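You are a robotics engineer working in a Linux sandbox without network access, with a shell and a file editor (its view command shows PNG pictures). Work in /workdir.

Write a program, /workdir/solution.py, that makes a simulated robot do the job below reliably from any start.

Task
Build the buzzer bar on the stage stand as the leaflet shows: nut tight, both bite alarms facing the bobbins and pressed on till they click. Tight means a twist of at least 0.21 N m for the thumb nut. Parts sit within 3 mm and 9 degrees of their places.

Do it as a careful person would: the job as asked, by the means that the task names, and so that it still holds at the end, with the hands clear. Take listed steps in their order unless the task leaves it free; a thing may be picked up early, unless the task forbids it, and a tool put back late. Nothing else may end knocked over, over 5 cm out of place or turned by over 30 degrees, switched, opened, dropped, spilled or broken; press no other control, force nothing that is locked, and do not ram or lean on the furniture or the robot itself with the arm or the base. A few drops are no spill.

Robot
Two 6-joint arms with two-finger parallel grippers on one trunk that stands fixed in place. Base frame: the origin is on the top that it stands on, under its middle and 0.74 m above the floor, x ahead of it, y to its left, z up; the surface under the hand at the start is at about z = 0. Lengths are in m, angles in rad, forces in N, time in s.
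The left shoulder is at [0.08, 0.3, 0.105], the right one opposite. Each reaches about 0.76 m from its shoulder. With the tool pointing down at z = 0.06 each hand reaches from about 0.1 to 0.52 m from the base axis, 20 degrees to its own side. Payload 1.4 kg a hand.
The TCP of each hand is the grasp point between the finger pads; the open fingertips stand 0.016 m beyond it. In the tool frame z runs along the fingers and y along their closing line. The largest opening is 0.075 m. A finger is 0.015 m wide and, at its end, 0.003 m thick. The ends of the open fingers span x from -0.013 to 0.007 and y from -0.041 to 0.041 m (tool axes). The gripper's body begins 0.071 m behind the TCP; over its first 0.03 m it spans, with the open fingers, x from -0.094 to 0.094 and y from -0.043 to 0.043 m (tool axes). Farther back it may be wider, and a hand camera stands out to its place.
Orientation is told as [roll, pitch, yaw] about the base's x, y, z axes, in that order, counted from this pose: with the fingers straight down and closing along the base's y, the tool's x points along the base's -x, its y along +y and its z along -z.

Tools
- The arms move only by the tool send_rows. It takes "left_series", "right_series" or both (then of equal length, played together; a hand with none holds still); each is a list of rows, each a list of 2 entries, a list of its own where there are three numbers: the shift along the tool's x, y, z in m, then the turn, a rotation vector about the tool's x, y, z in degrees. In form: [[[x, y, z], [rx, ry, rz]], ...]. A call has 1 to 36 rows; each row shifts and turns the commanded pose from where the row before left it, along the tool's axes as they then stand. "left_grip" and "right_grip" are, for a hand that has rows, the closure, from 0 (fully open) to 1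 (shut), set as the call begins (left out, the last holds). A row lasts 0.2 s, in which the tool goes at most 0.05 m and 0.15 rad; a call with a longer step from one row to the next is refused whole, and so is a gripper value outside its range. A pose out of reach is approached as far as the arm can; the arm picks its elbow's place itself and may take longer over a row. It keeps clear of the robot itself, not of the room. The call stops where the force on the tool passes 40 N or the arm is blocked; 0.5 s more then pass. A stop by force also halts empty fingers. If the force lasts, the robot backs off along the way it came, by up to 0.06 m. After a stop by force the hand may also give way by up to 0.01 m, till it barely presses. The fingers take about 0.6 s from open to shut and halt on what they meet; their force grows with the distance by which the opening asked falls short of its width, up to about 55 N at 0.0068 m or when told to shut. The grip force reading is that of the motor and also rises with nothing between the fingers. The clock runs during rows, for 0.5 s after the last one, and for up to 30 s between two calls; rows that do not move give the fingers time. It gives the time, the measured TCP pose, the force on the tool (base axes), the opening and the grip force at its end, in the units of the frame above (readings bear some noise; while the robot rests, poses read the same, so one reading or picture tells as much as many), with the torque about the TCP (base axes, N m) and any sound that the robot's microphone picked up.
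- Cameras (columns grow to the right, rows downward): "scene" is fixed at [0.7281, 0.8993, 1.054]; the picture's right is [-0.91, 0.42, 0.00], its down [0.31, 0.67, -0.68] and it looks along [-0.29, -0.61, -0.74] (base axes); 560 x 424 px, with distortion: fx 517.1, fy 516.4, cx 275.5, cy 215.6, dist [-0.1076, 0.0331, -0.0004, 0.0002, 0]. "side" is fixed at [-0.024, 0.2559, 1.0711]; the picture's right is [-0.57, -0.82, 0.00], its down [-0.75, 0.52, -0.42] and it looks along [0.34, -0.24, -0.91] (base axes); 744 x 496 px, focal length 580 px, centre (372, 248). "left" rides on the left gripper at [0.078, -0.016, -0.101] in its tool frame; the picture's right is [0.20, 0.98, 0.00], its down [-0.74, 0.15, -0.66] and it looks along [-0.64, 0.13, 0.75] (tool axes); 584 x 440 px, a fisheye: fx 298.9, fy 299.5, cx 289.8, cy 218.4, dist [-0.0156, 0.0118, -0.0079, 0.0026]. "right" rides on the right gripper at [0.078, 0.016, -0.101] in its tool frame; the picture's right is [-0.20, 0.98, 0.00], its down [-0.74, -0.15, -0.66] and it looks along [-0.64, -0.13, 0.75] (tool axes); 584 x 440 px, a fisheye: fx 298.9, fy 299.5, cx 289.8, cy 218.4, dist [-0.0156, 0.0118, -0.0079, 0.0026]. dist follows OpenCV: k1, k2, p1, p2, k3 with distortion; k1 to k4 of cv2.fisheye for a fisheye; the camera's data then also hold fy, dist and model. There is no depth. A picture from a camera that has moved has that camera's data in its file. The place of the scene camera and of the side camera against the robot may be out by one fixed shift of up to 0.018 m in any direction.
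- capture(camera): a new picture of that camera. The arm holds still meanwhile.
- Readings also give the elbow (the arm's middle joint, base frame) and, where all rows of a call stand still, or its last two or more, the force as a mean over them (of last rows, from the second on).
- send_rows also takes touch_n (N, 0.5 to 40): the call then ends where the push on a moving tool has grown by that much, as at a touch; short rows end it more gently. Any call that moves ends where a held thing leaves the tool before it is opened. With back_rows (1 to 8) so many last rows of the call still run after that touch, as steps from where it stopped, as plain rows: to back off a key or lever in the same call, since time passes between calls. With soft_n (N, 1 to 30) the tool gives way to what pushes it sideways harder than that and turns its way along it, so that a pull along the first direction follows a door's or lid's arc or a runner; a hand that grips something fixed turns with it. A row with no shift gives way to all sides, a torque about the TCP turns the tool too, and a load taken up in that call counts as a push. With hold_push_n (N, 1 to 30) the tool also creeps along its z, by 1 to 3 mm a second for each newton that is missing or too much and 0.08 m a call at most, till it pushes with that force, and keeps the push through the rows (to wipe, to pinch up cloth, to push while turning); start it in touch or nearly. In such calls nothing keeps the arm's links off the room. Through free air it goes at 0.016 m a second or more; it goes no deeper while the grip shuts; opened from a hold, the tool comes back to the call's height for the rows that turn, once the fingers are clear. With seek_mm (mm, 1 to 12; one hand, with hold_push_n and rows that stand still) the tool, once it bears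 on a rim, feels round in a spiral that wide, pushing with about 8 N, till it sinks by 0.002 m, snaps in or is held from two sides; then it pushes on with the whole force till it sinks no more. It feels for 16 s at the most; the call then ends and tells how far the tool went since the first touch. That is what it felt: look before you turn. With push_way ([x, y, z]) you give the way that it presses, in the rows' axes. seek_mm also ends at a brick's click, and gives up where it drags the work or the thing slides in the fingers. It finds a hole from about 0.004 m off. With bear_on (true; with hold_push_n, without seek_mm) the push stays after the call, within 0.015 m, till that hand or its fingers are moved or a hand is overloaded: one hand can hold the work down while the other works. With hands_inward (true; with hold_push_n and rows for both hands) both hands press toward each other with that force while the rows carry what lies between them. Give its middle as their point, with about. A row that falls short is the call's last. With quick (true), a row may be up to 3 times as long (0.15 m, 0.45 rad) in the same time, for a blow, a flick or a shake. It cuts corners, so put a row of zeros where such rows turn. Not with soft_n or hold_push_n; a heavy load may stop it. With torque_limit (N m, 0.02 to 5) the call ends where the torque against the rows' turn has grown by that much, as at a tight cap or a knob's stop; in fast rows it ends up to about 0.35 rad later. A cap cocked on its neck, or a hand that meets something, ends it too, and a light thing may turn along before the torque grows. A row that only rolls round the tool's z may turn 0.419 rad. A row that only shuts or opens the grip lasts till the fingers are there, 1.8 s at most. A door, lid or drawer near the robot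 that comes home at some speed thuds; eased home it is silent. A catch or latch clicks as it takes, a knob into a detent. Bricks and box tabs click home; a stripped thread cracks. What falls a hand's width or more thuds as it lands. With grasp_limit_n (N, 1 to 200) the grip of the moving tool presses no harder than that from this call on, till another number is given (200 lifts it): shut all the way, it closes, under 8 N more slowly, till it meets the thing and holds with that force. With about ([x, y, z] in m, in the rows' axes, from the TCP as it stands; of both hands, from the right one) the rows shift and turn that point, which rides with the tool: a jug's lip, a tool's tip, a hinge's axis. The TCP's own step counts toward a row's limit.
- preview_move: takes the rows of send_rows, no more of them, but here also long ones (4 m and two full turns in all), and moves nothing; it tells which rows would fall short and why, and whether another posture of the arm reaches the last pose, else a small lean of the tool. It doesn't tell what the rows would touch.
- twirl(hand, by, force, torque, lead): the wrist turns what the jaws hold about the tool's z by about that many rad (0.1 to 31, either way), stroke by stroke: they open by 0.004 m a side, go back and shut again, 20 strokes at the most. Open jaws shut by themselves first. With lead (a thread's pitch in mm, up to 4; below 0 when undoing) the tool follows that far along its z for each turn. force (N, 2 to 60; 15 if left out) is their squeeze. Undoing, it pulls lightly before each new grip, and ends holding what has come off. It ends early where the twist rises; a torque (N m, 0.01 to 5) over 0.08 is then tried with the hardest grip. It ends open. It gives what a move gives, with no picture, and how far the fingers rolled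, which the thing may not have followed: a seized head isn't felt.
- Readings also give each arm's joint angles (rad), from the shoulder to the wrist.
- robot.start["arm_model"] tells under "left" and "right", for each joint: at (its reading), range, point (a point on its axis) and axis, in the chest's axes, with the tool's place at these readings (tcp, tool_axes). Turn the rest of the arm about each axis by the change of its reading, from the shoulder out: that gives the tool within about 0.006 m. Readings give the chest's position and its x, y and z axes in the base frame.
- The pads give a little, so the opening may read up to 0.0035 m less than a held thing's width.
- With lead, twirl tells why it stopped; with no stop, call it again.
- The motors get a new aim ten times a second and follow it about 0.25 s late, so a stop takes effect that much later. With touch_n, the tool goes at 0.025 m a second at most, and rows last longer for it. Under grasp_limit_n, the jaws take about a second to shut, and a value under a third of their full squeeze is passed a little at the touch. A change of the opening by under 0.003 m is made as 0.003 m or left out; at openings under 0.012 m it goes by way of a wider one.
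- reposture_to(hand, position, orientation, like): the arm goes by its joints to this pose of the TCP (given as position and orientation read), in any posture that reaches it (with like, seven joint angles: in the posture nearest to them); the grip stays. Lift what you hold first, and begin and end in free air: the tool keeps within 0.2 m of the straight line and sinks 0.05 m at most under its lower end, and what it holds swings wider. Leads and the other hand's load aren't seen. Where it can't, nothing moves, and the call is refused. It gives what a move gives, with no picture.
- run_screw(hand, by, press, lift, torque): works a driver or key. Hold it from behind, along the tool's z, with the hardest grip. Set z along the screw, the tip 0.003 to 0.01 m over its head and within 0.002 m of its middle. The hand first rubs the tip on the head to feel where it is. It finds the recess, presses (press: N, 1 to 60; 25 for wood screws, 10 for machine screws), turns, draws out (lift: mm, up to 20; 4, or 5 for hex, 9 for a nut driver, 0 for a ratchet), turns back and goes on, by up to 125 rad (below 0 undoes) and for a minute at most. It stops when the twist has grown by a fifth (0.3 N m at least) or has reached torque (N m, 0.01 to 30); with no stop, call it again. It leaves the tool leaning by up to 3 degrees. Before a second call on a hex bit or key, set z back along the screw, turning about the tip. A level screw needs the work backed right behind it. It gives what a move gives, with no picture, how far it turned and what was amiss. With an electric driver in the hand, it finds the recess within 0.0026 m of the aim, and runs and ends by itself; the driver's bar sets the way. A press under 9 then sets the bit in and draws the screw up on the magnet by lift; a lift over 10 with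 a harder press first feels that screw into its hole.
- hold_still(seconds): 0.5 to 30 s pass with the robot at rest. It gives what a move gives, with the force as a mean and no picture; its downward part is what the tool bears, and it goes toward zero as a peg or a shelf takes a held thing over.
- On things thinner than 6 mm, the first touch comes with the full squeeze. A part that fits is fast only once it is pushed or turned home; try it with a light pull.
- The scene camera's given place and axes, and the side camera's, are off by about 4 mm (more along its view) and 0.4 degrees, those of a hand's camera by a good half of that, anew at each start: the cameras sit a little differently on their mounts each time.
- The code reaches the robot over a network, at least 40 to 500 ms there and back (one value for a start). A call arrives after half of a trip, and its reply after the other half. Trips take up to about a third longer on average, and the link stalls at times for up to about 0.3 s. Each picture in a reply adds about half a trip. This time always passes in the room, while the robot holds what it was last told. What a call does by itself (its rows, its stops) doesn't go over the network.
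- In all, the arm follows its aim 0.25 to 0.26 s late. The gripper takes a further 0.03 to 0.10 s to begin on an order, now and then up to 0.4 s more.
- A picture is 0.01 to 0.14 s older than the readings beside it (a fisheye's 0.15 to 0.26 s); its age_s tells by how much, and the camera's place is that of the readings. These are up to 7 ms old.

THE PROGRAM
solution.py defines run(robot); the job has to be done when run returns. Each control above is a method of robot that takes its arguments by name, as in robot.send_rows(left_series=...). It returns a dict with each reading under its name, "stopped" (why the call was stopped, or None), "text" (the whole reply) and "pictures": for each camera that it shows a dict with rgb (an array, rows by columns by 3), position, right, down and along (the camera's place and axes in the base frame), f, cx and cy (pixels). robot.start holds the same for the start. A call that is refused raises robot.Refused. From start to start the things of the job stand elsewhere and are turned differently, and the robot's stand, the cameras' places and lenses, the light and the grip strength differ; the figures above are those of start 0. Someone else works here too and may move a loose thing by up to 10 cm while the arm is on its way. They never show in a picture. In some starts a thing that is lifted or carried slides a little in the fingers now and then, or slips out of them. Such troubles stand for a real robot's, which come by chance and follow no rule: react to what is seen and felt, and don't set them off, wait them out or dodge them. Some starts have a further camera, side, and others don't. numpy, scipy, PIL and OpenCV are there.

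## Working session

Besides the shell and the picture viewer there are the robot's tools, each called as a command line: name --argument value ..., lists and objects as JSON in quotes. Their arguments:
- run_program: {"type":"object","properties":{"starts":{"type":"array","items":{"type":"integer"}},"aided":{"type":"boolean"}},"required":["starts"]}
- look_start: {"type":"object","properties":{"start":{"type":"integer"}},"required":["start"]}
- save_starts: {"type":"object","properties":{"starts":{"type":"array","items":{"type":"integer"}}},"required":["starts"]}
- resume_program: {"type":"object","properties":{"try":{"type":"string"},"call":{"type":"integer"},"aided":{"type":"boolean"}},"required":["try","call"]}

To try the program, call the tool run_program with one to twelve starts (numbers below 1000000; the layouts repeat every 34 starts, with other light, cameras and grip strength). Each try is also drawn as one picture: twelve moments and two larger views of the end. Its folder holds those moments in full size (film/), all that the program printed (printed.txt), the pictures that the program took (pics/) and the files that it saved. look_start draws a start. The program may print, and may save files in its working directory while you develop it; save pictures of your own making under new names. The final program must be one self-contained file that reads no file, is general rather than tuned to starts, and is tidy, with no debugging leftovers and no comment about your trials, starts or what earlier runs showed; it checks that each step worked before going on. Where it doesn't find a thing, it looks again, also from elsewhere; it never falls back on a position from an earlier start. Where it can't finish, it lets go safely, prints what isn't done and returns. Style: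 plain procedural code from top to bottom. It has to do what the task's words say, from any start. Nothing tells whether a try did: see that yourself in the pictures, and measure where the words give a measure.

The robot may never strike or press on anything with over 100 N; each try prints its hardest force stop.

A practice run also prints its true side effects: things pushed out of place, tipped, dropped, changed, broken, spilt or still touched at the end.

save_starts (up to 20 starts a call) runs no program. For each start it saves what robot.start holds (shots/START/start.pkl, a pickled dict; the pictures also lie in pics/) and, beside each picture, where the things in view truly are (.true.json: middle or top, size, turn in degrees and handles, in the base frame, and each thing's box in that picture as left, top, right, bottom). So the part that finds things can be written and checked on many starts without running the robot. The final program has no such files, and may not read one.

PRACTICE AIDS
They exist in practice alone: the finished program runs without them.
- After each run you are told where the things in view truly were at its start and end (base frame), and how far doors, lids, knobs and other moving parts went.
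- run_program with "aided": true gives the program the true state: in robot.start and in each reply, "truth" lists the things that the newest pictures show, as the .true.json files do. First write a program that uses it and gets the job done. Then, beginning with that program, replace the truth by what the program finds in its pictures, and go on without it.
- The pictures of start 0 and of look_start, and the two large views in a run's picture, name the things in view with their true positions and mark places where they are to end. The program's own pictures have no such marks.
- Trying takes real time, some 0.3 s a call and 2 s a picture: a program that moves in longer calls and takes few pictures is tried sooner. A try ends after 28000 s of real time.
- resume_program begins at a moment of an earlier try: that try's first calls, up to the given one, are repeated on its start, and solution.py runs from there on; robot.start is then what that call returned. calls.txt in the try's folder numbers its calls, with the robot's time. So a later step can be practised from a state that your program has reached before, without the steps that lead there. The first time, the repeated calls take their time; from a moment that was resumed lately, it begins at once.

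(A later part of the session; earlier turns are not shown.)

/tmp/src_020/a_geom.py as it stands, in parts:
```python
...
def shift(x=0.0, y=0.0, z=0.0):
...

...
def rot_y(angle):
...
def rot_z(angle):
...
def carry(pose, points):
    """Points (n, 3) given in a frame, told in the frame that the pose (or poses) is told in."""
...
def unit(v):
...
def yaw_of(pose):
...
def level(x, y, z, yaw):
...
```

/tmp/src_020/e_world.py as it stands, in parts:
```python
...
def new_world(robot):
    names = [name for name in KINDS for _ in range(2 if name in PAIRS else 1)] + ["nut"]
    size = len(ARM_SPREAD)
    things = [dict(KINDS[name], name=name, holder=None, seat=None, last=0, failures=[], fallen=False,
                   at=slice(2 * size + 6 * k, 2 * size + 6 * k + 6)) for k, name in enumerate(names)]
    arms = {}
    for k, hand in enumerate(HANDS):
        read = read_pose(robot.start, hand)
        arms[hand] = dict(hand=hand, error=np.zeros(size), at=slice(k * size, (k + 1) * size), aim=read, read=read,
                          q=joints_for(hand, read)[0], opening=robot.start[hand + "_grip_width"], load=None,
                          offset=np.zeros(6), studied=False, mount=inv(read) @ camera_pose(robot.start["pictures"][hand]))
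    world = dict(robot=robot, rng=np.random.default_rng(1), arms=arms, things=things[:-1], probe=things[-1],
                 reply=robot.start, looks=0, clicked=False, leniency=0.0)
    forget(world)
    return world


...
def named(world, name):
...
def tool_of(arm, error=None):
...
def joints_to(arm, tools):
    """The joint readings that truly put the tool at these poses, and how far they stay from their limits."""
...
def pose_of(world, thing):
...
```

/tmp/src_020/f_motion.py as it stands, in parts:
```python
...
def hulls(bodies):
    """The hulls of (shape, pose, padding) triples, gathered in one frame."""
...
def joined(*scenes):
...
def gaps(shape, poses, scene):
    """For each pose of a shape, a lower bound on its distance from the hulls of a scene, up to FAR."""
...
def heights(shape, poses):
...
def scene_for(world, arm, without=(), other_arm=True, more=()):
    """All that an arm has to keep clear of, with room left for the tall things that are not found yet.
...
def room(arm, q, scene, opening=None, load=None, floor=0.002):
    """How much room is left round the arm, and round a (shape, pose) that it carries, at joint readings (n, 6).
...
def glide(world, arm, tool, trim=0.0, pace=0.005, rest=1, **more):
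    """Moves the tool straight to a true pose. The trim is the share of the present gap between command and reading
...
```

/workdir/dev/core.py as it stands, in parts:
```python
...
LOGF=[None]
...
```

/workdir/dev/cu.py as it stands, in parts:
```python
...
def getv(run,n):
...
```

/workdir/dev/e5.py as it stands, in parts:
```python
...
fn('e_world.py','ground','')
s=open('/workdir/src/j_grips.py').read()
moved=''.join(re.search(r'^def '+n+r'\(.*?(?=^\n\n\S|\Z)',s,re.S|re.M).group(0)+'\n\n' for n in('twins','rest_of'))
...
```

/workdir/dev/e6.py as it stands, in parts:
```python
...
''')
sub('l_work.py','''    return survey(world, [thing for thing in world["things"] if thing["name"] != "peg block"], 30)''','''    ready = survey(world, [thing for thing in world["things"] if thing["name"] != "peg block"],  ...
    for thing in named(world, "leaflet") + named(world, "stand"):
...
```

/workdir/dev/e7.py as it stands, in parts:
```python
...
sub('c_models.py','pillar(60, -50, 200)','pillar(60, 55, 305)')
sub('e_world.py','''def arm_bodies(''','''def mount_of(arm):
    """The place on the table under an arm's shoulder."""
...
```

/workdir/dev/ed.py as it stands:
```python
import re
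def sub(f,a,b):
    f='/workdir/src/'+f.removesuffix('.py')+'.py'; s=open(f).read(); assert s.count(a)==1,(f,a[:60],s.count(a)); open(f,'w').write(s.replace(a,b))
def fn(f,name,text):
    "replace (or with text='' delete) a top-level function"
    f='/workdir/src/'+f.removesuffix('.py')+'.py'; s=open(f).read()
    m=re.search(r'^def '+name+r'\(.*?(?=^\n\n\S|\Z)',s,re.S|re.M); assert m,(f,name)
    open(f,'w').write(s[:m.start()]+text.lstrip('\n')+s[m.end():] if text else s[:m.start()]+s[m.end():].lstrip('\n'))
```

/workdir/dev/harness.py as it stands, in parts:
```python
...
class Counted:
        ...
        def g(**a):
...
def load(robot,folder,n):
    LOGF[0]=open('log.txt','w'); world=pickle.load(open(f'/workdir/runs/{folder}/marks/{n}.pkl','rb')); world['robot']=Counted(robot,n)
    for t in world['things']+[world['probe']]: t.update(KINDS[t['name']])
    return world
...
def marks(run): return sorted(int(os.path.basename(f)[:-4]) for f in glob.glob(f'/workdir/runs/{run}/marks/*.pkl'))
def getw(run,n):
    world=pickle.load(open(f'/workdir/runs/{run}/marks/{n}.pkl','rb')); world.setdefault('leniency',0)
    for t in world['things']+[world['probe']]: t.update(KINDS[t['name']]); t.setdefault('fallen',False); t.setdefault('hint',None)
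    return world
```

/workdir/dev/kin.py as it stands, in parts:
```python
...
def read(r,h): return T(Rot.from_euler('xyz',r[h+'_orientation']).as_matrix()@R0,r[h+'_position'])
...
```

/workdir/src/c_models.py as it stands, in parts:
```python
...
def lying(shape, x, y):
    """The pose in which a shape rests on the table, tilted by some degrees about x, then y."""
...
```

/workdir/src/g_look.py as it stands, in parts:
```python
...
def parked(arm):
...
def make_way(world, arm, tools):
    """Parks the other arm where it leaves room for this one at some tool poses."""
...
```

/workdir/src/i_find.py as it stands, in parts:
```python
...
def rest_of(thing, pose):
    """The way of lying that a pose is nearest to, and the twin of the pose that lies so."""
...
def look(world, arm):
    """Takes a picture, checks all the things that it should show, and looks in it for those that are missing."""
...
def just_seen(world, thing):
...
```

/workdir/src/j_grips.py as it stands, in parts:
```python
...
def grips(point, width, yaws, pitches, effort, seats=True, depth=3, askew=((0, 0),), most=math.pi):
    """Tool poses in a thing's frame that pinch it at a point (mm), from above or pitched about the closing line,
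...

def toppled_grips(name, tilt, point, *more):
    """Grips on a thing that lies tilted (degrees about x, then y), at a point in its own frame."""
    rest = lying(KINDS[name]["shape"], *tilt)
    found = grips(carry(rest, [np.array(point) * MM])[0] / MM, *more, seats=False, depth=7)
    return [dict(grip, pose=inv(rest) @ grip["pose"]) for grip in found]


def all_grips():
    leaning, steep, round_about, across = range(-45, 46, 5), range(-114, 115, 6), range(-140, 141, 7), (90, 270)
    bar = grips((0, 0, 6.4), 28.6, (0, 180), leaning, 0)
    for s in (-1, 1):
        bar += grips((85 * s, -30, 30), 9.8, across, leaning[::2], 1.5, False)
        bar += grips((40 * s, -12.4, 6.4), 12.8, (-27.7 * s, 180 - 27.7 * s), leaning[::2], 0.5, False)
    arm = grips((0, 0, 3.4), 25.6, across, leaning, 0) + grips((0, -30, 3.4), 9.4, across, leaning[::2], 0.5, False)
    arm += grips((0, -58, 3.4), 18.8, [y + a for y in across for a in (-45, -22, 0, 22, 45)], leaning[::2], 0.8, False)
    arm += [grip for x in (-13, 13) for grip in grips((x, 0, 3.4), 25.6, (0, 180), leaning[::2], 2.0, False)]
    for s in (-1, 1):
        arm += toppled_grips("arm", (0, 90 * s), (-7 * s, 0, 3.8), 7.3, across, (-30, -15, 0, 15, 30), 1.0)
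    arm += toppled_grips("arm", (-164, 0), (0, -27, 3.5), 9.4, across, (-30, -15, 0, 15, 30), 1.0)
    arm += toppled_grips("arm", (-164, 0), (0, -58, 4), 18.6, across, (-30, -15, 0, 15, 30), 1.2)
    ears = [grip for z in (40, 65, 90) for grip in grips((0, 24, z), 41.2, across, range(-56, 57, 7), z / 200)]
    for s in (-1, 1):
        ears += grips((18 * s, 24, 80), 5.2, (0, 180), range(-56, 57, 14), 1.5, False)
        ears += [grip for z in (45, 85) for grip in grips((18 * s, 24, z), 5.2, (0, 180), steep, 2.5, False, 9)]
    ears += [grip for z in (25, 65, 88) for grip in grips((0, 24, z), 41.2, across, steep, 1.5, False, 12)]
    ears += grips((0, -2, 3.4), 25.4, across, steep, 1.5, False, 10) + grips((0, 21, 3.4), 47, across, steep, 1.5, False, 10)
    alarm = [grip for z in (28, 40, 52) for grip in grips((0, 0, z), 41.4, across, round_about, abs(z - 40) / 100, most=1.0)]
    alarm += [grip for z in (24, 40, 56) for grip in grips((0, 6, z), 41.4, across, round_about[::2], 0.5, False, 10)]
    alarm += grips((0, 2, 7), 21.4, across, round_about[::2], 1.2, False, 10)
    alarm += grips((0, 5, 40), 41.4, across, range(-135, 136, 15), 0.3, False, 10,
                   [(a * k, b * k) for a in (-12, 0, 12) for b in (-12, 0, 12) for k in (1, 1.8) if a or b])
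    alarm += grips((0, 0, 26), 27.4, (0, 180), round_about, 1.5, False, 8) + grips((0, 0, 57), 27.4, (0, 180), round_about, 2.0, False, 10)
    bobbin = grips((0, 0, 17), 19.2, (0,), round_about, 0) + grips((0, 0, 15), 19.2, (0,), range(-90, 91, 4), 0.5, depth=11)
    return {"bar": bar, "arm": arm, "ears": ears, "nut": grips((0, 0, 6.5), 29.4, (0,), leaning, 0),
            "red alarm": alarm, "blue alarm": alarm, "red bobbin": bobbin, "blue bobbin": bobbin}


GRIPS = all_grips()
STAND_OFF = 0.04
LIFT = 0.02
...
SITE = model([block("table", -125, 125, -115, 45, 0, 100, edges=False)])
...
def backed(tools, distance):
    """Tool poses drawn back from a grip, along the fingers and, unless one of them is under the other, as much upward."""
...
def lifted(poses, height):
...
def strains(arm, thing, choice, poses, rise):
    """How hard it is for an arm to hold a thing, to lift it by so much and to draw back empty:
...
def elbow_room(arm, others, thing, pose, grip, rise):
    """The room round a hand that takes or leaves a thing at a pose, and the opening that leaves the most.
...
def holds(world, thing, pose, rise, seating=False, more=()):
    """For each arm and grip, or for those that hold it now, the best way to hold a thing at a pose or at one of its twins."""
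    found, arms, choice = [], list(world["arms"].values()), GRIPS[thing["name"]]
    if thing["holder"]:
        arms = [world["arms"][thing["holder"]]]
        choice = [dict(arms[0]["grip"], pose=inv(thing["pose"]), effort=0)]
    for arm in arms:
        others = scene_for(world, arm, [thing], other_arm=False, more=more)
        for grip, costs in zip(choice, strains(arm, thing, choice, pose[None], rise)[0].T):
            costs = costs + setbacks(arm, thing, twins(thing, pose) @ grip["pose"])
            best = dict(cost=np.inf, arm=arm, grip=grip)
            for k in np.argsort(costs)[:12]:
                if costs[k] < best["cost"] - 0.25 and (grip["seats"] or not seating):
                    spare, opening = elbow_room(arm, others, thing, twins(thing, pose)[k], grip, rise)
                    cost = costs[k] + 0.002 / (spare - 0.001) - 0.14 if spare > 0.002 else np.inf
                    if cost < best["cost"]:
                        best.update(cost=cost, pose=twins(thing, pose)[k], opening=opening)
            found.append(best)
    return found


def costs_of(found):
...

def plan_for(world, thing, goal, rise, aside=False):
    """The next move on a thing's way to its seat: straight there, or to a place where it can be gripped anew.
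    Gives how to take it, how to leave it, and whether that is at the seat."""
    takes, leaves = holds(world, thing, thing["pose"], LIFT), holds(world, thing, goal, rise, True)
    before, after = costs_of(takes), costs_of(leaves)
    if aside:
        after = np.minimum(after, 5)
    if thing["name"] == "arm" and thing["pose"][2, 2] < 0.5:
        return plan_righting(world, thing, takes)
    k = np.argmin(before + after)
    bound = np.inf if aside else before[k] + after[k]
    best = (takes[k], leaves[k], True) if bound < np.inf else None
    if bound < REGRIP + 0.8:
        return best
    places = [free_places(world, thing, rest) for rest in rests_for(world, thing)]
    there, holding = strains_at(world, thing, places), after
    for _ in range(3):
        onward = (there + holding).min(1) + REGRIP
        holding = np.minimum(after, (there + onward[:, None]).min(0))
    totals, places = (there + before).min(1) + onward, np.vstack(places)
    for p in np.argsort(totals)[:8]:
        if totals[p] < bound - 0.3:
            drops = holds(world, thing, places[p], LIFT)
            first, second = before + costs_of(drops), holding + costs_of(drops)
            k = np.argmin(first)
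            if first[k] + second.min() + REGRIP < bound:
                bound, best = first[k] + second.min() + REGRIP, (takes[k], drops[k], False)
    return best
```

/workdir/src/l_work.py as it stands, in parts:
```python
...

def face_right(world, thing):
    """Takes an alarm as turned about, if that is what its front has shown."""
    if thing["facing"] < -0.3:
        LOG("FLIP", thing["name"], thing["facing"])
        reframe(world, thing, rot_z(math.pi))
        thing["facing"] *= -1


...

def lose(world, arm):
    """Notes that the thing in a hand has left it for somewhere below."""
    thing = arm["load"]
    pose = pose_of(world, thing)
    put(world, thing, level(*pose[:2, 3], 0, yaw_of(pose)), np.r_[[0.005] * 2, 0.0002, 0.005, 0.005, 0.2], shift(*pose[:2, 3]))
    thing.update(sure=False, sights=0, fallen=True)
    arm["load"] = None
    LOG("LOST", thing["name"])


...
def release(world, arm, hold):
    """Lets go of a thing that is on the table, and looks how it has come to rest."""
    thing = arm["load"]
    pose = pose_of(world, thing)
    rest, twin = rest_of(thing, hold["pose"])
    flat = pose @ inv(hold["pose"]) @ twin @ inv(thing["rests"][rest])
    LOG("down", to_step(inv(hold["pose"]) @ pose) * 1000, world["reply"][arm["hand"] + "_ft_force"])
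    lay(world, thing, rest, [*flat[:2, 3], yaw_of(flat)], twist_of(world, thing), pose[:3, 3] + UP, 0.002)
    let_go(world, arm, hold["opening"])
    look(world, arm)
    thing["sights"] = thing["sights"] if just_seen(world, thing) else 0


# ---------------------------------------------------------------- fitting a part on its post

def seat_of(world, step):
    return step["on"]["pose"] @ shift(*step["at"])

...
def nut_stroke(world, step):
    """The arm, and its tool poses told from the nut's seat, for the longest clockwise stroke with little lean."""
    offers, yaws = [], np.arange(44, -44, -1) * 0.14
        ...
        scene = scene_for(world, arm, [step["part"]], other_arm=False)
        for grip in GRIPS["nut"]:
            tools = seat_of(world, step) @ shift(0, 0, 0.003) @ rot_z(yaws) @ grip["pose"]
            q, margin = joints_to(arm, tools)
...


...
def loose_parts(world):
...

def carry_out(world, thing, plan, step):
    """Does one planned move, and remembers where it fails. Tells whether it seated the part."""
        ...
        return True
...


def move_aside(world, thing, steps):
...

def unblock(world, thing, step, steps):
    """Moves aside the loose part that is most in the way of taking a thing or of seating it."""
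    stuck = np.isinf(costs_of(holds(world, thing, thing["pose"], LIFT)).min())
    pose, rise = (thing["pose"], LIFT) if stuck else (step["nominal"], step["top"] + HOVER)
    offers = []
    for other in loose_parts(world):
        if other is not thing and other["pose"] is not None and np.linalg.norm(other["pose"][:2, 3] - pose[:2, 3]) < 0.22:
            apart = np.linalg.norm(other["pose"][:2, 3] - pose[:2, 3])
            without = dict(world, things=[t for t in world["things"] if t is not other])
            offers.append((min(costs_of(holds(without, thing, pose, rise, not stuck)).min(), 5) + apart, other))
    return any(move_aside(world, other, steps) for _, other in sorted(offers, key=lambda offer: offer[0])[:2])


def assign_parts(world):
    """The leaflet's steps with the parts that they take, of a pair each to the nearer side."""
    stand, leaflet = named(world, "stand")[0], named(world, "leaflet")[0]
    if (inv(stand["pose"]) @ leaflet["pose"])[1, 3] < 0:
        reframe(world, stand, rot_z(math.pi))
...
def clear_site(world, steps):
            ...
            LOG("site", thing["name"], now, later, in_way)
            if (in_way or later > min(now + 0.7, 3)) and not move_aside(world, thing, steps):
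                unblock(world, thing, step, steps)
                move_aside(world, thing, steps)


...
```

```bash
cd /workdir/dev; ls ../runs/022_start111/views | head -3; cat > t11.py <<'E'
from cu import *
import core
LOGF[0]=sys.stdout
w=getw('022_start111',338); d=getv('022_start111',int(sys.argv[1]))
for t,(nm,P,sure,_) in zip([t for t in w['things'] if t['pose'] is not None],d['things']): t.update(pose=P,holder=None,sure=sure)
t=[t for t in named(w,'arm') if not t['seat']][0]
print(t['pose'],rest_of(t,t['pose'])[0])
print('low',carry(t['pose'],t['shape']['points'])[:,2].min(), 'rests',[r[2] for r in t['rests']])
ch=GRIPS['arm']
if __name__=='__main__':
  for arm in w['arms'].values():
    S=strains(arm,t,ch,t['pose'][None],LIFT)[0,0]
    others=scene_for(w,arm,[t],other_arm=False)
    for k in np.flatnonzero(S<np.inf):
        tool=t['pose']@ch[k]['pose']; print(arm['hand'],k,round(S[k],2),tool[:3,3],tool[:3,2],tool[:3,1],elbow_room(arm,others,t,t['pose'],ch[k],LIFT))
  tools=t['pose']@np.array([g['pose'] for g in ch]); print(np.c_[np.arange(len(ch)),heights(FINGERS[1],tools),tools[:,:3,2]][-40:-20])
E
python3 t11.py 125
```

```text
116.pkl
117.pkl
118.pkl
[[-0.368 -0.226  0.902  0.208]
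 [-0.026  0.972  0.233 -0.012]
 [-0.929  0.062 -0.364  0.016]
 [ 0.     0.     0.     1.   ]] 3
low 0.00020111942279893089 rests [array([0., 0., 1., 0.]), array([-0.998,  0.07 , -0.001,  0.014]), array([ 0.998,  0.07 , -0.001,  0.014]), array([-0.94 ,  0.071, -0.335,  0.015]), array([ 0.94 ,  0.071, -0.335,  0.015]), array([ 0.   , -0.276, -0.961,  0.011])]
left 215 0.62 [ 0.217 -0.011  0.027] [-0.368 -0.026 -0.929] [ 0.902  0.233 -0.364] (False, 0.075)
left 216 0.07 [ 0.216 -0.009  0.027] [-0.298 -0.277 -0.914] [ 0.902  0.233 -0.364] (False, 0.075)
left 217 0.04 [ 0.216 -0.008  0.027] [-0.206 -0.509 -0.836] [ 0.902  0.233 -0.364] (False, 0.075)
right 210 0.92 [ 0.217 -0.011  0.027] [-0.368 -0.026 -0.929] [-0.902 -0.233  0.364] (False, 0.075)
right 211 0.12 [ 0.217 -0.013  0.027] [-0.414  0.226 -0.882] [-0.902 -0.233  0.364] (False, 0.075)
right 212 0.07 [ 0.217 -0.014  0.026] [-0.432  0.463 -0.774] [-0.902 -0.233  0.364] (False, 0.075)
[[198.     -0.064   0.432  -0.463   0.774]
 [199.     -0.071   0.414  -0.226   0.882]
 [200.     -0.072   0.368   0.026   0.929]
 [201.     -0.088   0.298   0.277   0.914]
 [202.     -0.106   0.206   0.509   0.836]
 [203.     -0.059   0.206   0.509   0.836]
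 [204.     -0.063   0.298   0.277   0.914]
 [205.     -0.069   0.368   0.026   0.929]
 [206.     -0.089   0.414  -0.226   0.882]
 [207.     -0.103   0.432  -0.463   0.774]
 [208.      0.01   -0.206  -0.509  -0.836]
 [209.      0.011  -0.298  -0.277  -0.914]
 [210.      0.012  -0.368  -0.026  -0.929]
 [211.      0.011  -0.414   0.226  -0.882]
 [212.      0.01   -0.432   0.463  -0.774]
 [213.      0.009  -0.432   0.463  -0.774]
 [214.      0.009  -0.414   0.226  -0.882]
 [215.      0.011  -0.368  -0.026  -0.929]
 [216.      0.01   -0.298  -0.277  -0.914]
 [217.      0.009  -0.206  -0.509  -0.836]]
```

```bash
cd /workdir/dev; cat > e8.py <<'E'
from ed import *
sub('j_grips.py','''        arm += toppled_grips("arm", (0, 90 * s), (-7 * s, 0, 3.8), 7.3, across, (-30, -15, 0, 15, 30), 1.0)
    arm += toppled_grips("arm", (-164, 0), (0, -27, 3.5), 9.4, across, (-30, -15, 0, 15, 30), 1.0)
    arm += toppled_grips("arm", (-164, 0), (0, -58, 4), 18.6, across, (-30, -15, 0, 15, 30), 1.2)
''','''        for point, width in (((-7 * s, 0, 3.8), 7.3), ((0, -23, 3.5), 5.4), ((0, -38, 3.5), 5.4)):
            arm += toppled_grips("arm", (0, 90 * s), point, width, [(0, 0), (20, 0), (-20, 0)])
    arm += toppled_grips("arm", (-164, 0), (0, -27, 3.5), 9.4) + toppled_grips("arm", (-164, 0), (0, -58, 4), 18.6)
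''')
fn('j_grips.py','toppled_grips','''def toppled_grips(name, tilt, point, width, askew=((0, 0),)):
    """Grips across a thing that lies tilted (degrees about x, then y), at a point in its own frame."""
    rest = lying(KINDS[name]["shape"], *tilt)
    found = grips(carry(rest, [np.array(point) * MM])[0] / MM, width, (90, 270), range(-60, 61, 15), 1.0, False, 7, askew)
    return [dict(grip, pose=inv(rest) @ grip["pose"]) for grip in found]
''')
E
python3 e8.py; cat > t12.py <<'E'
from t11 import *
print(len(ch))
step=[s for s in w['steps'] if s['part'] is t][0]
def tell(p):
    if p is None: return None
    a,b,s=p; return (a['arm']['hand'],round(a['cost'],2),round(a['grip']['askew'],2),(a['pose']@a['grip']['pose'])[:3,2].round(2),round(b['cost'],2),b['pose'][:3,3].round(3),b['pose'][2,:3].round(2),s)
t0=time.time(); print(tell(plan_for(w,t,seat_of(w,step),step['top']+HOVER)),time.time()-t0)
rng=np.random.default_rng(0); S=named(w,'stand')[0]['pose']
for k in range(int(sys.argv[2])):
    r=rng.integers(1,6); P=level(*(seat_of(w,step)[:2,3]+rng.normal(size=2)*0.05),0,rng.uniform(-3.14,3.14))@t['rests'][r]
    if gaps(t['shape'],P[None],scene_for(w,w['arms']['left'],[t],False))[0]<0: continue
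    t['pose']=P; t0=time.time(); p=plan_for(w,t,seat_of(w,step),step['top']+HOVER)
    print(r,(inv(S)@P)[:2,3].round(2),'%.0fs'%(time.time()-t0),round(costs_of(holds(w,t,P,LIFT)).min(),2),tell(p))
E
python3 t12.py 125 30
```

```text
[[-0.368 -0.226  0.902  0.208]
 [-0.026  0.972  0.233 -0.012]
 [-0.929  0.062 -0.364  0.016]
 [ 0.     0.     0.     1.   ]] 3
low 0.00020111942279893089 rests [array([0., 0., 1., 0.]), array([-0.998,  0.07 , -0.001,  0.014]), array([ 0.998,  0.07 , -0.001,  0.014]), array([-0.94 ,  0.071, -0.335,  0.015]), array([ 0.94 ,  0.071, -0.335,  0.015]), array([ 0.   , -0.276, -0.961,  0.011])]
558
None 7.145361423492432
5 [ 0.07 -0.06] 13s inf None
4 [ 0.09 -0.06] 10s 1.28 ('right', np.float64(0.76), 0.0, array([-0.38,  0.02, -0.93]), np.float64(0.33), array([0.53 , 0.07 , 0.016]), array([0.71, 0.  , 0.71]), False)
5 [ 0.16 -0.01] 10s 0.67 ('left', np.float64(0.17), 0.0, array([-0., -0., -1.]), np.float64(0.1), array([0.593, 0.138, 0.024]), array([-0.82,  0.  , -0.57]), False)
4 [ 0.13 -0.04] 8s inf None
1 [ 0.1  -0.07] 4s 0.6 ('right', np.float64(0.11), 0.0, array([ 0.42,  0.36, -0.83]), np.float64(1.65), array([0.525, 0.118, 0.014]), array([-0.57,  0.  ,  0.82]), False)
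2 [0.11 0.01] 8s 0.58 ('right', np.float64(0.08), 0.0, array([-0.05,  0.04, -1.  ]), np.float64(0.15), array([0.262, 0.184, 0.016]), array([0.71, 0.  , 0.71]), False)
4 [ 0.07 -0.05] 9s 1.74 None
2 [ 0.11 -0.05] 4s 0.58 ('right', np.float64(0.17), 0.0, array([ 0.52, -0.22, -0.83]), np.float64(1.08), array([0.393, 0.262, 0.014]), array([0.57, 0.  , 0.82]), False)
2 [0.08 0.07] 2s 0.58 ('right', np.float64(0.54), 0.35, array([ 0.39, -0.  , -0.92]), np.float64(0.16), array([0.241, 0.221, 0.012]), array([0.42, 0.  , 0.91]), False)
2 [0.12 0.03] 2s 0.68 ('left', np.float64(0.24), 0.35, array([-0.19, -0.29, -0.94]), np.float64(0.29), array([0.466, 0.404, 0.012]), array([0.42, 0.  , 0.91]), False)
5 [0.11 0.04] 11s 0.59 ('right', np.float64(0.09), 0.0, array([-0., -0., -1.]), np.float64(0.11), array([0.473, 0.135, 0.024]), array([-0.82,  0.  , -0.57]), False)
5 [0.1  0.04] 13s 0.61 ('right', np.float64(0.18), 0.0, array([ 0., -0., -1.]), np.float64(0.2), array([0.412, 0.178, 0.024]), array([-0.82,  0.  , -0.57]), False)
4 [ 0.08 -0.01] 8s 0.71 ('right', np.float64(0.21), 0.0, array([ 0.11,  0.33, -0.94]), np.float64(0.63), array([0.258, 0.193, 0.016]), array([0.71, 0.  , 0.71]), False)
4 [0.07 0.08] 6s 1.64 ('right', np.float64(0.08), 0.35, array([ 0.14,  0.28, -0.95]), np.float64(0.11), array([0.559, 0.091, 0.016]), array([0.71, 0.  , 0.71]), False)
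1 [ 0.01 -0.1 ] 4s 0.57 ('left', np.float64(0.21), 0.35, array([ 0.46,  0.43, -0.78]), np.float64(0.77), array([ 0.417, -0.018,  0.012]), array([-0.42,  0.  ,  0.91]), False)
3 [ 0.12 -0.04] 5s 1.3 ('right', np.float64(0.78), 0.0, array([ 0.29,  0.35, -0.89]), np.float64(0.06), array([0.511, 0.126, 0.014]), array([-0.57,  0.  ,  0.82]), False)
4 [ 0.05 -0.12] 4s 0.57 ('left', np.float64(0.07), 0.0, array([ 0.34,  0.03, -0.94]), np.float64(0.04), array([0.653, 0.259, 0.014]), array([0.57, 0.  , 0.82]), False)
1 [ 0.13 -0.02] 3s 2.08 ('left', np.float64(0.46), 0.35, array([ 0.52,  0.12, -0.84]), np.float64(0.1), array([ 0.418, -0.055,  0.014]), array([-0.57,  0.  ,  0.82]), False)
2 [ 0.12 -0.1 ] 2s 0.59 ('left', np.float64(0.42), 0.0, array([-0.27, -0.66, -0.7 ]), np.float64(0.12), array([0.29 , 0.386, 0.012]), array([0.42, 0.  , 0.91]), False)
3 [0.13 0.  ] 4s 1.76 ('right', np.float64(0.19), 0.35, array([ 0.65,  0.09, -0.76]), np.float64(0.23), array([0.497, 0.069, 0.012]), array([-0.42,  0.  ,  0.91]), False)
```

```bash
cd /workdir; for d in runs/018* runs/019* runs/020*; do echo -n "$(basename $d) "; grep "^LOST\|FAILED\|^no plan\|^pick: not" $d/log.txt | sed 's/^MARK //; s/pick: not there.*/nt/; s/FAILED.*/FAILED/' | uniq -c | awk '{$1=$1};1' | sed 's/^1 //' | tr '\n' ','; echo " $(cat $d/printed.txt | tail -1 | cut -c1-40)"; done
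```

```text
018_start18 no plan nut,LOST nut,nt,LOST red alarm,nt, The buzzer bar is built.
018_start36 14 no plan blue bobbin,FAILED, Not done: blue bobbin
018_start39  Not done: the whole set; not found: bar
018_start67 nt,LOST ears, The buzzer bar is built.
019_start103  The buzzer bar is built.
019_start104 FAILED, Not done: nut; arm; arm; ears; ears; red
019_start105 nt,FAILED, Not done: arm; ears; ears; red alarm; bl
019_start106 LOST ears,LOST red bobbin, The buzzer bar is built.
019_start107 LOST red alarm,nt, The buzzer bar is built.
019_start108  The buzzer bar is built.
019_start109 LOST arm, The buzzer bar is built.
019_start134 LOST blue alarm,LOST nut,no plan nut,nt,LOST arm,nt,LOST arm,FAILED, Not done: arm; ears; ears; red alarm; bl
020_start110  Not done: the whole set; not found: leaf
020_start111 LOST arm,13 no plan arm,FAILED, Not done: arm; ears; ears; red alarm; bl
020_start112 nt, The buzzer bar is built.
020_start113 nt,13 no plan arm,FAILED, Not done: arm; ears; ears; red alarm; bl
020_start114 LOST red alarm,nt,FAILED, Not done: blue alarm; red bobbin; blue b
020_start115  The buzzer bar is built.
020_start116  The buzzer bar is built.
020_start117  The buzzer bar is built.
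020_start118 nt, The buzzer bar is built.
020_start119 LOST bar,no plan blue bobbin,nt, The buzzer bar is built.
020_start121 5 nt, The buzzer bar is built.
020_start122  The buzzer bar is built.
```

```bash
cd /workdir/dev; cat > t13.py <<'E'
from t11 import *
print(inv(named(w,'stand')[0]['pose'])@t['pose'])
def ok(w):
    H=holds(w,t,t['pose'],LIFT); c=costs_of(H); return (c<np.inf).sum(),c.min()
print(ok(w))
for o in w['things']:
    if o is not t and np.linalg.norm(o['pose'][:2,3]-t['pose'][:2,3])<0.25: print(o['name'],o['pose'][:3,3],ok(dict(w,things=[x for x in w['things'] if x is not o])))
keep=dict(w,things=[x for x in w['things'] if x['seat'] or x['name'] in('stand','leaflet') or x is t]); print('all loose gone',ok(keep))
for arm in w['arms'].values():
    S=strains(arm,t,ch,t['pose'][None],LIFT)[0,0]; print(arm['hand'],(S<np.inf).sum())
    others=scene_for(keep,arm,[t],other_arm=False)
    for k in np.flatnonzero(S<np.inf):
        tool=t['pose']@ch[k]['pose']; q=joints_to(arm,np.array([tool,lifted(tool,LIFT)]))[0]; r=room(arm,q,others,ch[k]['width']+0.009)
        if r.min()>-0.006: print(k,round(S[k],2),tool[:3,3],tool[:3,2],round(ch[k]['askew'],1),r*1e3,elbow_room(arm,others,t,t['pose'],ch[k],LIFT))
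E
python3 t13.py 125
```

```text
[[-0.368 -0.226  0.902  0.208]
 [-0.026  0.972  0.233 -0.012]
 [-0.929  0.062 -0.364  0.016]
 [ 0.     0.     0.     1.   ]] 3
low 0.00020111942279893089 rests [array([0., 0., 1., 0.]), array([-0.998,  0.07 , -0.001,  0.014]), array([ 0.998,  0.07 , -0.001,  0.014]), array([-0.94 ,  0.071, -0.335,  0.015]), array([ 0.94 ,  0.071, -0.335,  0.015]), array([ 0.   , -0.276, -0.961,  0.011])]
[[ 0.277 -0.535 -0.798  0.112]
 [-0.241 -0.842  0.482 -0.06 ]
 [-0.93   0.059 -0.363  0.016]
 [ 0.     0.     0.     1.   ]]
(np.int64(0), np.float64(inf))
stand [ 0.329  0.026 -0.   ] (np.int64(0), np.float64(inf))
bar [0.329 0.026 0.063] (np.int64(17), np.float64(0.6397861992316441))
ears [ 0.25  -0.125 -0.   ] (np.int64(0), np.float64(inf))
peg block [ 0.142 -0.195  0.   ] (np.int64(0), np.float64(inf))
nut [0.329 0.026 0.075] (np.int64(0), np.float64(inf))
red bobbin [0.063 0.072 0.   ] (np.int64(0), np.float64(inf))
blue bobbin [ 0.134  0.186 -0.   ] (np.int64(0), np.float64(inf))
arm [0.368 0.107 0.077] (np.int64(0), np.float64(inf))
all loose gone (np.int64(0), np.float64(inf))
left 32
413 0.08 [ 0.212 -0.006  0.025] [ 0.319 -0.724 -0.612] 0.3 [ 2.553 -1.891] (np.float64(-0.0007820619590960462), 0.01731927228316469)
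509 0.2 [ 0.22  -0.049  0.019] [-0.038  0.055 -0.998] 0.3 [0.757 1.958] (np.float64(0.00044617428050300334), 0.015153982236861551)
right 30
370 0.2 [ 0.214 -0.01   0.028] [ 0.029 -0.181 -0.983] 0.3 [-1.325 -1.006] (False, 0.075)
436 0.06 [ 0.217 -0.039  0.018] [-0.086  0.708 -0.701] 0.3 [-4.193 -2.009] (False, 0.075)
450 0.57 [ 0.22  -0.035  0.019] [-0.414  0.226 -0.882] 0.0 [ 0.729 -5.28 ] (False, 0.075)
489 0.06 [ 0.223 -0.053  0.016] [-0.42   0.669 -0.613] 0.0 [0.061 2.159] (False, 0.075)
490 0.06 [ 0.221 -0.053  0.017] [-0.086  0.708 -0.701] 0.3 [1.679 6.619] (np.float64(0.0016538470177219723), 0.020153982236861552)
504 0.29 [ 0.223 -0.05   0.018] [-0.414  0.226 -0.882] 0.0 [0.099 9.209] (False, 0.075)
```

```bash
cd /workdir/dev; cat > e8.py <<'E'
from ed import *
sub('e_world.py','failures=[], fallen=False,','failures=[], fallen=False, give=0.0,')
sub('j_grips.py','''        others = scene_for(world, arm, [thing], other_arm=False, more=more)
''','''        others = scene_for(world, arm, [thing], other_arm=False, more=more)
        others["pads"] -= thing["give"]
''')
sub('l_work.py','''        face_right(world, thing)
        plan = plan_for(world, thing, step["nominal"], step["top"] + HOVER, aside=True)
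        if plan is None:
            return False
''','''        plan = next_move(world, thing, step["nominal"], step["top"] + HOVER, aside=True)
        if plan is None:
            return False
''')
sub('l_work.py','''        face_right(world, thing)
        plan = plan_for(world, thing, seat_of(world, step), step["top"] + HOVER)
''','''        plan = next_move(world, thing, seat_of(world, step), step["top"] + HOVER)
''')
sub('l_work.py','''def carry_out(world''','''def next_move(world, thing, goal, rise, aside=False):
    """Plans a move. Where a thing is hemmed in, later plans may cut into the hulls round it, which are a little too wide."""
    face_right(world, thing)
    plan = plan_for(world, thing, goal, rise, aside)
    if plan is None:
        thing["give"] = min(thing["give"] + 0.002, 0.006)
    return plan


def carry_out(world''')
sub('l_work.py','''    thing["sights"] = thing["sights"] if just_seen(world, thing) else 0
''','''    thing.update(sights=thing["sights"] if just_seen(world, thing) else 0, give=0.0)
''')
E
python3 e8.py; sed -i "s/t.setdefault('hint',None)/t.setdefault('hint',None); t.setdefault('give',0.0)/; s/^    for t in world\['things'\]+\[world\['probe'\]\]: t.update(KINDS\[t\['name'\]\])$/&; t.setdefault('give',0.0)/" harness.py
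cat > hem.py <<'E'
# coverage: parts fallen round the growing set; can they be taken?
from harness import *
from multiprocessing import Pool
LOGF[0]=None
def one(a):
    run,seed=a; rng=np.random.default_rng(seed); M=marks(run); w=getw(run,M[rng.integers(2,len(M))])
    todo=[s for s in w['steps'] if not s['part']['seat']]
    if not todo or todo[0]['part']['holder']: return None
    step=todo[0]; t=step['part']; S=named(w,'stand')[0]['pose']
    w['things']=[x for x in w['things'] if x is t or x['seat'] or x['name'] not in GRIPS]
    for arm in w['arms'].values(): arm['q']=parked(arm)
    for _ in range(100):
        r=rng.integers(0,len(t['rests'])); P=level(*(seat_of(w,step)[:2,3]+rng.normal(size=2)*0.045),0,rng.uniform(-3.14,3.14))@t['rests'][r]
        if gaps(t['shape'],P[None],scene_for(w,w['arms']['left'],[t],False))[0]>0: break
    else: return None
    t['pose']=P; t['failures']=[]
    for g in (0,0.002,0.004,0.006):
        t['give']=g
        if costs_of(holds(w,t,P,LIFT)).min()<np.inf and plan_for(w,t,seat_of(w,step),step['top']+HOVER): return t['name'],int(r),g,None
    return t['name'],int(r),None,(run,seed,(inv(S)@P)[:2,3].round(2),costs_of(holds(w,t,P,LIFT)).min())
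if __name__=='__main__':
    runs=['020_start%d'%k for k in (112,115,116,117,118,119,121,122)]+['019_start%d'%k for k in (103,106,107,108,109)]
    import collections; C=collections.defaultdict(collections.Counter)
    for r in Pool(2).imap_unordered(one,[(runs[k%len(runs)],k) for k in range(int(sys.argv[1]),int(sys.argv[2]))]):
        if r:
            C[r[0].split()[-1]][r[2]]+=1
            if r[3]: print(r,flush=True)
    for k,v in C.items(): print(k,dict(v))
E
timeout 570 python3 hem.py 0 300
```

```text
('blue alarm', 6, None, ('020_start119', 5, array([ 0.13, -0.06]), np.float64(inf)))
('blue bobbin', 0, None, ('020_start121', 32, array([ 0.06, -0.06]), np.float64(inf)))
('arm', 5, None, ('020_start115', 79, array([-0.1 , -0.06]), np.float64(inf)))
('red bobbin', 0, None, ('019_start103', 73, array([-0.07, -0.05]), np.float64(inf)))
('nut', 1, None, ('020_start121', 123, array([-0.03, -0.05]), np.float64(inf)))
('ears', 3, None, ('020_start119', 135, array([ 0.08, -0.01]), np.float64(inf)))
('red alarm', 5, None, ('019_start107', 140, array([-0.12, -0.1 ]), np.float64(inf)))
('nut', 1, None, ('020_start115', 157, array([-0.09, -0.02]), np.float64(inf)))
('blue bobbin', 1, None, ('019_start107', 166, array([ 0.03, -0.05]), np.float64(inf)))
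('red alarm', 1, None, ('019_start106', 178, array([-0.11, -0.07]), np.float64(inf)))
('red bobbin', 1, None, ('019_start107', 192, array([-0.09, -0.02]), np.float64(inf)))
('blue bobbin', 1, None, ('019_start109', 194, array([ 0.06, -0.06]), np.float64(inf)))
('nut', 1, None, ('020_start118', 212, array([ 0.01, -0.08]), np.float64(inf)))
('red bobbin', 1, None, ('019_start106', 217, array([-0.03, -0.12]), np.float64(inf)))
('red alarm', 5, None, ('019_start109', 220, array([-0.14, -0.07]), np.float64(inf)))
('red bobbin', 1, None, ('020_start117', 224, array([-0.06, -0.07]), np.float64(inf)))
('blue bobbin', 1, None, ('020_start115', 287, array([ 0.08, -0.12]), np.float64(inf)))
('arm', 1, None, ('019_start108', 297, array([-0.11, -0.03]), np.float64(inf)))
bobbin {0: 18, None: 8, 0.004: 1, 0.002: 2}
alarm {None: 4, 0: 20, 0.002: 2, 0.006: 1, 0.004: 1}
arm {0: 52, None: 2, 0.002: 2, 0.006: 1, 0.004: 1}
nut {0: 9, None: 3}
ears {0: 34, None: 1}
```

```bash
cd /workdir/dev; cat > e8.py <<'E'
from ed import *
sub('j_grips.py','''def plan_for(world''','''def plan_rake(world, thing, count=4000):
    """The arm, and the ends of a stroke along the table, by which its shut fingers push a thing farthest into the open."""
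    rng, shape, pose, offers = world["rng"], thing["shape"], thing["pose"], []
    lanes = shift(*carry(pose, [shape["centre"]])[0, :2]) @ rot_z(rng.uniform(-math.pi, math.pi, count))
    leans = rot_z(rng.uniform(-math.pi, math.pi, count)) @ rot_y(rng.uniform(0, 1.2, count))
    tools = lanes @ leans @ rot_z(rng.uniform(-math.pi, math.pi, count)) @ DOWN @ shift(0, 0, -0.016)
    tools[:, 2, 3] += 0.002 - np.minimum(heights(FINGERS[1], tools), heights(FINGERS[-1], tools))
    behind, ahead = rng.uniform(0.015, shape["size"] + 0.02, count), rng.uniform(0.03, 0.08, count)
    strokes, slid = np.repeat(tools[:, None], 6, 1), np.tile(pose, (count, 6, 1, 1))
    strokes[..., :3, 3] += np.linspace(-behind, ahead, 6).T[..., None] * lanes[:, None, :3, 0]
    slid[..., :3, 3] += np.linspace(0.008, ahead + 0.015, 6).T[..., None] * lanes[:, None, :3, 0]
    strokes = np.concatenate([backed(strokes[:, :1], STAND_OFF), strokes, backed(strokes[:, -1:], STAND_OFF)], 1)
    for arm in world["arms"].values():
        q, margin = joints_to(arm, strokes)
        others = scene_for(world, arm, [thing], False)
        some = np.flatnonzero((margin.min(1) > 0.08) & (leans[:, 0, 2] < 0.45))
        some = some[gaps(shape, slid[some].reshape(-1, 4, 4), others).reshape(-1, 6).min(1) > 0]
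        some = some[room(arm, q[some, :2].reshape(-1, 6), hulls([(shape, pose, 0.0)]), 0.0).reshape(-1, 2).min(1) > 0.002]
        spare = room(arm, q[some].reshape(-1, 6), others, 0.0, floor=FAR).reshape(-1, 8).min(1)
        site = joined(others, hulls([(SITE, named(world, "stand")[0]["pose"], 0.0)]))
        worth = gaps(shape, slid[some, -1], site) + 5 * np.minimum(spare, 0.008)
        offers += [(w, arm, strokes[k, 1], strokes[k, -2]) for w, k in zip(worth[spare > 0.001], some[spare > 0.001])]
    return max(offers, key=lambda offer: offer[0])[1:] if offers else None


def plan_for(world''')
fn('l_work.py','lose','''def mislay(world, thing, near):
    """Notes that a thing has come to lie somewhere near a pose."""
    spot = shift(*near[:2, 3])
    put(world, thing, spot @ rot_z(yaw_of(near)), np.r_[[0.005] * 2, 0.0002, 0.005, 0.005, 0.2], spot)
    thing.update(sure=False, sights=0, fallen=True, give=0.0)
    LOG("LOST", thing["name"])
''')
sub('l_work.py','''        lose(world, arm)
''','''        mislay(world, arm["load"], pose_of(world, arm["load"]))
        arm["load"] = None
''')
sub('l_work.py','''

# ---------------------------------------------------------------- fitting a part on its post
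''','''

def rake(world, thing):
    """Pushes a thing that no grip can reach out into the open. Tells whether the fingers got to it."""
    stroke, was = plan_rake(world, thing), thing["pose"]
    if stroke is None:
        return False
    arm, first, last = stroke
    LOG("RAKE", thing["name"], arm["hand"], first[:3, 3], last[:3, 3], first[:3, 2])
    make_way(world, arm, [first, last])
    if not go(world, arm, joints_to(arm, backed(first, STAND_OFF))[0], 0.0):
        return False
    look(world, arm)
    first, last = shift(*(thing["pose"] - was)[:2, 3]) @ np.array([first, last])
    for tool, trim in ((backed(first, 0.016), 1.0), (backed(first, 0.004), 1.0), (first, 0.8), (last, 0.0)):
        if not glide(world, arm, tool, trim):
            break
    mislay(world, thing, shift(*tool_of(arm)[:2, 3] - first[:2, 3]) @ thing["pose"])
    glide(world, arm, backed(tool_of(arm), STAND_OFF), pace=0.008, rest=2)
    return True


# ---------------------------------------------------------------- fitting a part on its post
''')
fn('l_work.py','unblock','''def unblock(world, thing, step, steps):
    """Moves aside the loose part that is most in the way of taking a thing or of seating it.
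    Where no single one is, and planning has failed before, it rakes the thing out or moves its nearest neighbour."""
    stuck = np.isinf(costs_of(holds(world, thing, thing["pose"], LIFT)).min())
    pose, rise = (thing["pose"], LIFT) if stuck else (step["nominal"], step["top"] + HOVER)
    offers = []
    for other in loose_parts(world):
        if other is not thing and other["pose"] is not None and np.linalg.norm(other["pose"][:2, 3] - pose[:2, 3]) < 0.22:
            apart = np.linalg.norm(other["pose"][:2, 3] - pose[:2, 3])
            without = dict(world, things=[t for t in world["things"] if t is not other])
            offers.append((min(costs_of(holds(without, thing, pose, rise, not stuck)).min(), 5) + apart, other))
    offers.sort(key=lambda offer: offer[0])
    if any(move_aside(world, other, steps) for cost, other in offers[:2] if cost < 5):
        return
    if thing["give"] > 0.003 and not (stuck and rake(world, thing)) and offers:
        move_aside(world, offers[0][1], steps)
''')
sub('l_work.py','''            if (in_way or later > min(now + 0.7, 3)) and not move_aside(world, thing, steps):
                unblock(world, thing, step, steps)
                move_aside(world, thing, steps)
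''','''            for attempt in range(3 if in_way or later > min(now + 0.7, 3) else 0):
                if attempt and thing["sure"] and not thing["holder"]:
                    unblock(world, thing, step, steps)
                if move_aside(world, thing, steps):
                    break
''')
E
python3 e8.py
python3 - <<'E'
s=open('hem.py').read()
s=s.replace("    return t['name'],int(r),None,(run","""    t0=time.time(); R=plan_rake(w,t); dt=time.time()-t0
    if R:
        arm,a,b=R; d=unit((b-a)[:2,3]); m=carry(P,[t['shape']['centre']])[0,:2]; L=(b[:2,3]+0.016*b[:2,2]-m)@d+0.015
        t['pose']=shift(*d*L)@P; t['give']=0.0
        ok=plan_for(w,t,seat_of(w,step),step['top']+HOVER) is not None
        return t['name'],int(r),'raked' if ok else 'rakedbad',(round(dt),(inv(S)@P)[:2,3].round(2),(inv(S)@t['pose'])[:2,3].round(2),a[:3,2].round(2))
    return t['name'],int(r),None,(run""").replace("for k in range(int(sys.argv[1]),int(sys.argv[2]))","for k in eval(sys.argv[1])")
open('hem.py','w').write(s)
E
timeout 570 python3 hem.py "[5,32,79,73,123,135,140,157,166,178,192,194,212,217,220,224,287,297]"
```

```text
('blue alarm', 6, 'raked', (4, array([ 0.13, -0.06]), array([ 0.21, -0.06]), array([ 0.24, -0.11, -0.97])))
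('arm', 5, 'raked', (2, array([-0.1 , -0.06]), array([-0.18, -0.04]), array([ 0.72,  0.41, -0.57])))
('blue bobbin', 0, None, ('020_start121', 32, array([ 0.06, -0.06]), np.float64(inf)))
('nut', 1, 'rakedbad', (1, array([-0.03, -0.05]), array([ 0.02, -0.12]), array([-0.02, -0.9 , -0.43])))
('ears', 3, None, ('020_start119', 135, array([ 0.08, -0.01]), np.float64(inf)))
('red alarm', 5, None, ('019_start107', 140, array([-0.12, -0.1 ]), np.float64(inf)))
('nut', 1, 'rakedbad', (1, array([-0.09, -0.02]), array([-0.13, -0.11]), array([-0.38, -0.57, -0.73])))
('blue bobbin', 1, None, ('019_start107', 166, array([ 0.03, -0.05]), np.float64(inf)))
('red bobbin', 0, 'raked', (4, array([-0.07, -0.05]), array([-0.06, -0.12]), array([ 0.39, -0.74, -0.55])))
('red alarm', 1, 'raked', (3, array([-0.11, -0.07]), array([-0.08,  0.01]), array([-0.2 , -0.66, -0.72])))
('blue bobbin', 1, None, ('019_start109', 194, array([ 0.06, -0.06]), np.float64(inf)))
('nut', 1, 'rakedbad', (1, array([ 0.01, -0.08]), array([ 0.06, -0.15]), array([ 0.09, -0.08, -0.99])))
('red bobbin', 1, 'raked', (3, array([-0.09, -0.02]), array([-0.11,  0.07]), array([ 0.53, -0.55, -0.65])))
('red alarm', 5, 'raked', (2, array([-0.14, -0.07]), array([-0.23, -0.08]), array([ 0.34, -0.61, -0.71])))
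('red bobbin', 1, 'raked', (4, array([-0.03, -0.12]), array([-0.06, -0.17]), array([ 0.35,  0.25, -0.9 ])))
('red bobbin', 1, 'raked', (4, array([-0.06, -0.07]), array([-0.01, -0.07]), array([ 0.72, -0.37, -0.59])))
('arm', 1, None, ('019_start108', 297, array([-0.11, -0.03]), np.float64(inf)))
('blue bobbin', 1, 'raked', (3, array([ 0.08, -0.12]), array([ 0.14, -0.18]), array([ 0.37, -0.43, -0.83])))
alarm {'raked': 3, None: 1}
arm {'raked': 1, None: 1}
bobbin {None: 3, 'raked': 5}
nut {'rakedbad': 3}
ears {None: 1}
```

```bash
cd /workdir/dev; cat > e8.py <<'E'
from ed import *
sub('j_grips.py','rot_y(rng.uniform(0, 1.2, count))','rot_y(rng.uniform(0, 1.35, count))')
sub('j_grips.py','count=4000','count=8000')
sub('j_grips.py','''        others = scene_for(world, arm, [thing], False)
        some''','''        others = scene_for(world, arm, [thing], False)
        others["pads"] -= thing["give"] / 2
        some''')
sub('j_grips.py','''    return {"bar": bar, "arm": arm, "ears": ears, "nut": grips((0, 0, 6.5), 29.4, (0,), leaning, 0),
''','''    nut = grips((0, 0, 6.5), 29.4, (0,), leaning, 0) + toppled_grips("nut", (0, 90), (-6, 0, 5.9), 11.4)
    return {"bar": bar, "arm": arm, "ears": ears, "nut": nut,
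''')
sub('j_grips.py','''thing["name"] == "arm" and thing["pose"][2, 2] < 0.5''','''thing["name"] in ("arm", "nut") and thing["pose"][2, 2] < 0.5''')
sub('l_work.py','''        for grip in GRIPS["nut"]:
''','''        for grip in (grip for grip in GRIPS["nut"] if grip["seats"]):
''')
E
python3 e8.py; timeout 570 python3 hem.py "[5,32,79,73,123,135,140,157,166,178,192,194,212,217,220,224,287,297]"
```

```text
('blue alarm', 6, 'raked', (6, array([ 0.13, -0.06]), array([ 0.11, -0.15]), array([ 0.21, -0.04, -0.98])))
('arm', 5, 'raked', (3, array([-0.1 , -0.06]), array([-0.1 , -0.15]), array([ 0.19, -0.76, -0.62])))
('blue bobbin', 0, None, ('020_start121', 32, array([ 0.06, -0.06]), np.float64(inf)))
('ears', 3, None, ('020_start119', 135, array([ 0.08, -0.01]), np.float64(inf)))
('red alarm', 5, 'raked', (2, array([-0.12, -0.1 ]), array([-0.1 , -0.04]), array([ 0.05, -0.55, -0.84])))
('nut', 1, 'raked', (3, array([-0.09, -0.02]), array([-0.1 ,  0.06]), array([ 0.44, -0.46, -0.77])))
('red bobbin', 0, 'raked', (8, array([-0.07, -0.05]), array([-0.14, -0.1 ]), array([ 0.58,  0.48, -0.66])))
('blue bobbin', 1, None, ('019_start107', 166, array([ 0.03, -0.05]), np.float64(inf)))
('red alarm', 1, 'raked', (5, array([-0.11, -0.07]), array([-0.13, -0.  ]), array([ 0.53, -0.57, -0.63])))
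('red bobbin', 1, 'raked', (4, array([-0.09, -0.02]), array([-0.09,  0.06]), array([ 0.54, -0.54, -0.65])))
('blue bobbin', 1, None, ('019_start109', 194, array([ 0.06, -0.06]), np.float64(inf)))
('red bobbin', 1, 'raked', (7, array([-0.03, -0.12]), array([-0.03, -0.2 ]), array([ 0.29, -0.46, -0.84])))
('red alarm', 5, 'raked', (3, array([-0.14, -0.07]), array([-0.23, -0.09]), array([ 0.63, -0.31, -0.71])))
('red bobbin', 1, 'raked', (5, array([-0.06, -0.07]), array([-0.04, -0.16]), array([ 0.23,  0.11, -0.97])))
('arm', 1, 'raked', (3, array([-0.11, -0.03]), array([-0.19, -0.05]), array([ 0.41, -0.71, -0.58])))
('blue bobbin', 1, 'raked', (7, array([ 0.08, -0.12]), array([ 0.12, -0.2 ]), array([-0.07,  0.85, -0.52])))
alarm {'raked': 4}
arm {'raked': 2}
bobbin {None: 3, 'raked': 5}
nut {0: 2, 'raked': 1}
ears {None: 1}
```

resume_program --try "020_start111" --call 338

```text
start 111: the program ran to its end; ended at 1490 s after 226 calls; force stops 0; side effects: bz arm blue is still touched; picture: runs/023_start111/film.png
truly, at the start (base frame, m): buzzer bar middle [0.324, 0.161, 0.022], turned -45.0 degrees; bobbin arm middle [0.457, 0.174, 0.014], turned 69.0 degrees; snag ears middle [0.679, 0.161, 0.06], turned -126.0 degrees; red bobbin middle [0.267, 0.07, 0.014], turned 42.0 degrees; bobbin arm middle [0.115, -0.095, 0.014], turned 9.0 degrees; snag ears middle [0.243, -0.127, 0.06], turned 77.0 degrees; blue bobbin middle [0.139, 0.182, 0.014], turned -157.0 degrees; thumb nut middle [0.47, 0.071, 0.006], turned -150.0 degrees; red bite alarm middle [0.568, 0.085, 0.016], turned 172.0 degrees; blue bite alarm middle [0.187, 0.034, 0.016], turned 97.0 degrees; peg block middle [0.141, -0.198, 0.012], turned -135.0 degrees; leaflet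 middle [0.508, -0.237, 0.133], turned -143.0 degrees; peg block middle [0.552, 0.212, 0.012], turned -135.0 degrees
truly, at the end (base frame, m): buzzer bar middle [0.321, 0.032, 0.084], turned -135.0 degrees; bobbin arm middle [0.351, 0.122, 0.089], turned -135.0 degrees; snag ears middle [0.679, 0.161, 0.06], turned -126.0 degrees; red bobbin middle [0.135, -0.031, 0.014], turned -95.0 degrees; bobbin arm middle [0.234, -0.041, 0.031], turned 105.0 degrees; snag ears middle [0.401, 0.236, 0.06], turned -109.0 degrees; blue bobbin middle [0.139, 0.182, 0.014], turned -157.0 degrees; thumb nut middle [0.332, 0.021, 0.082], turned -151.0 degrees; red bite alarm middle [0.286, 0.299, 0.044], turned 175.0 degrees; blue bite alarm middle [0.378, 0.389, 0.044], turned 30.0 degrees; peg block middle [0.141, -0.198, 0.012], turned -135.0 degrees; leaflet middle [0.508, -0.237, 0.133], turned -143.0 degrees; peg block middle [0.552, 0.212, 0.012], turned -135.0 degrees
failed 3
```

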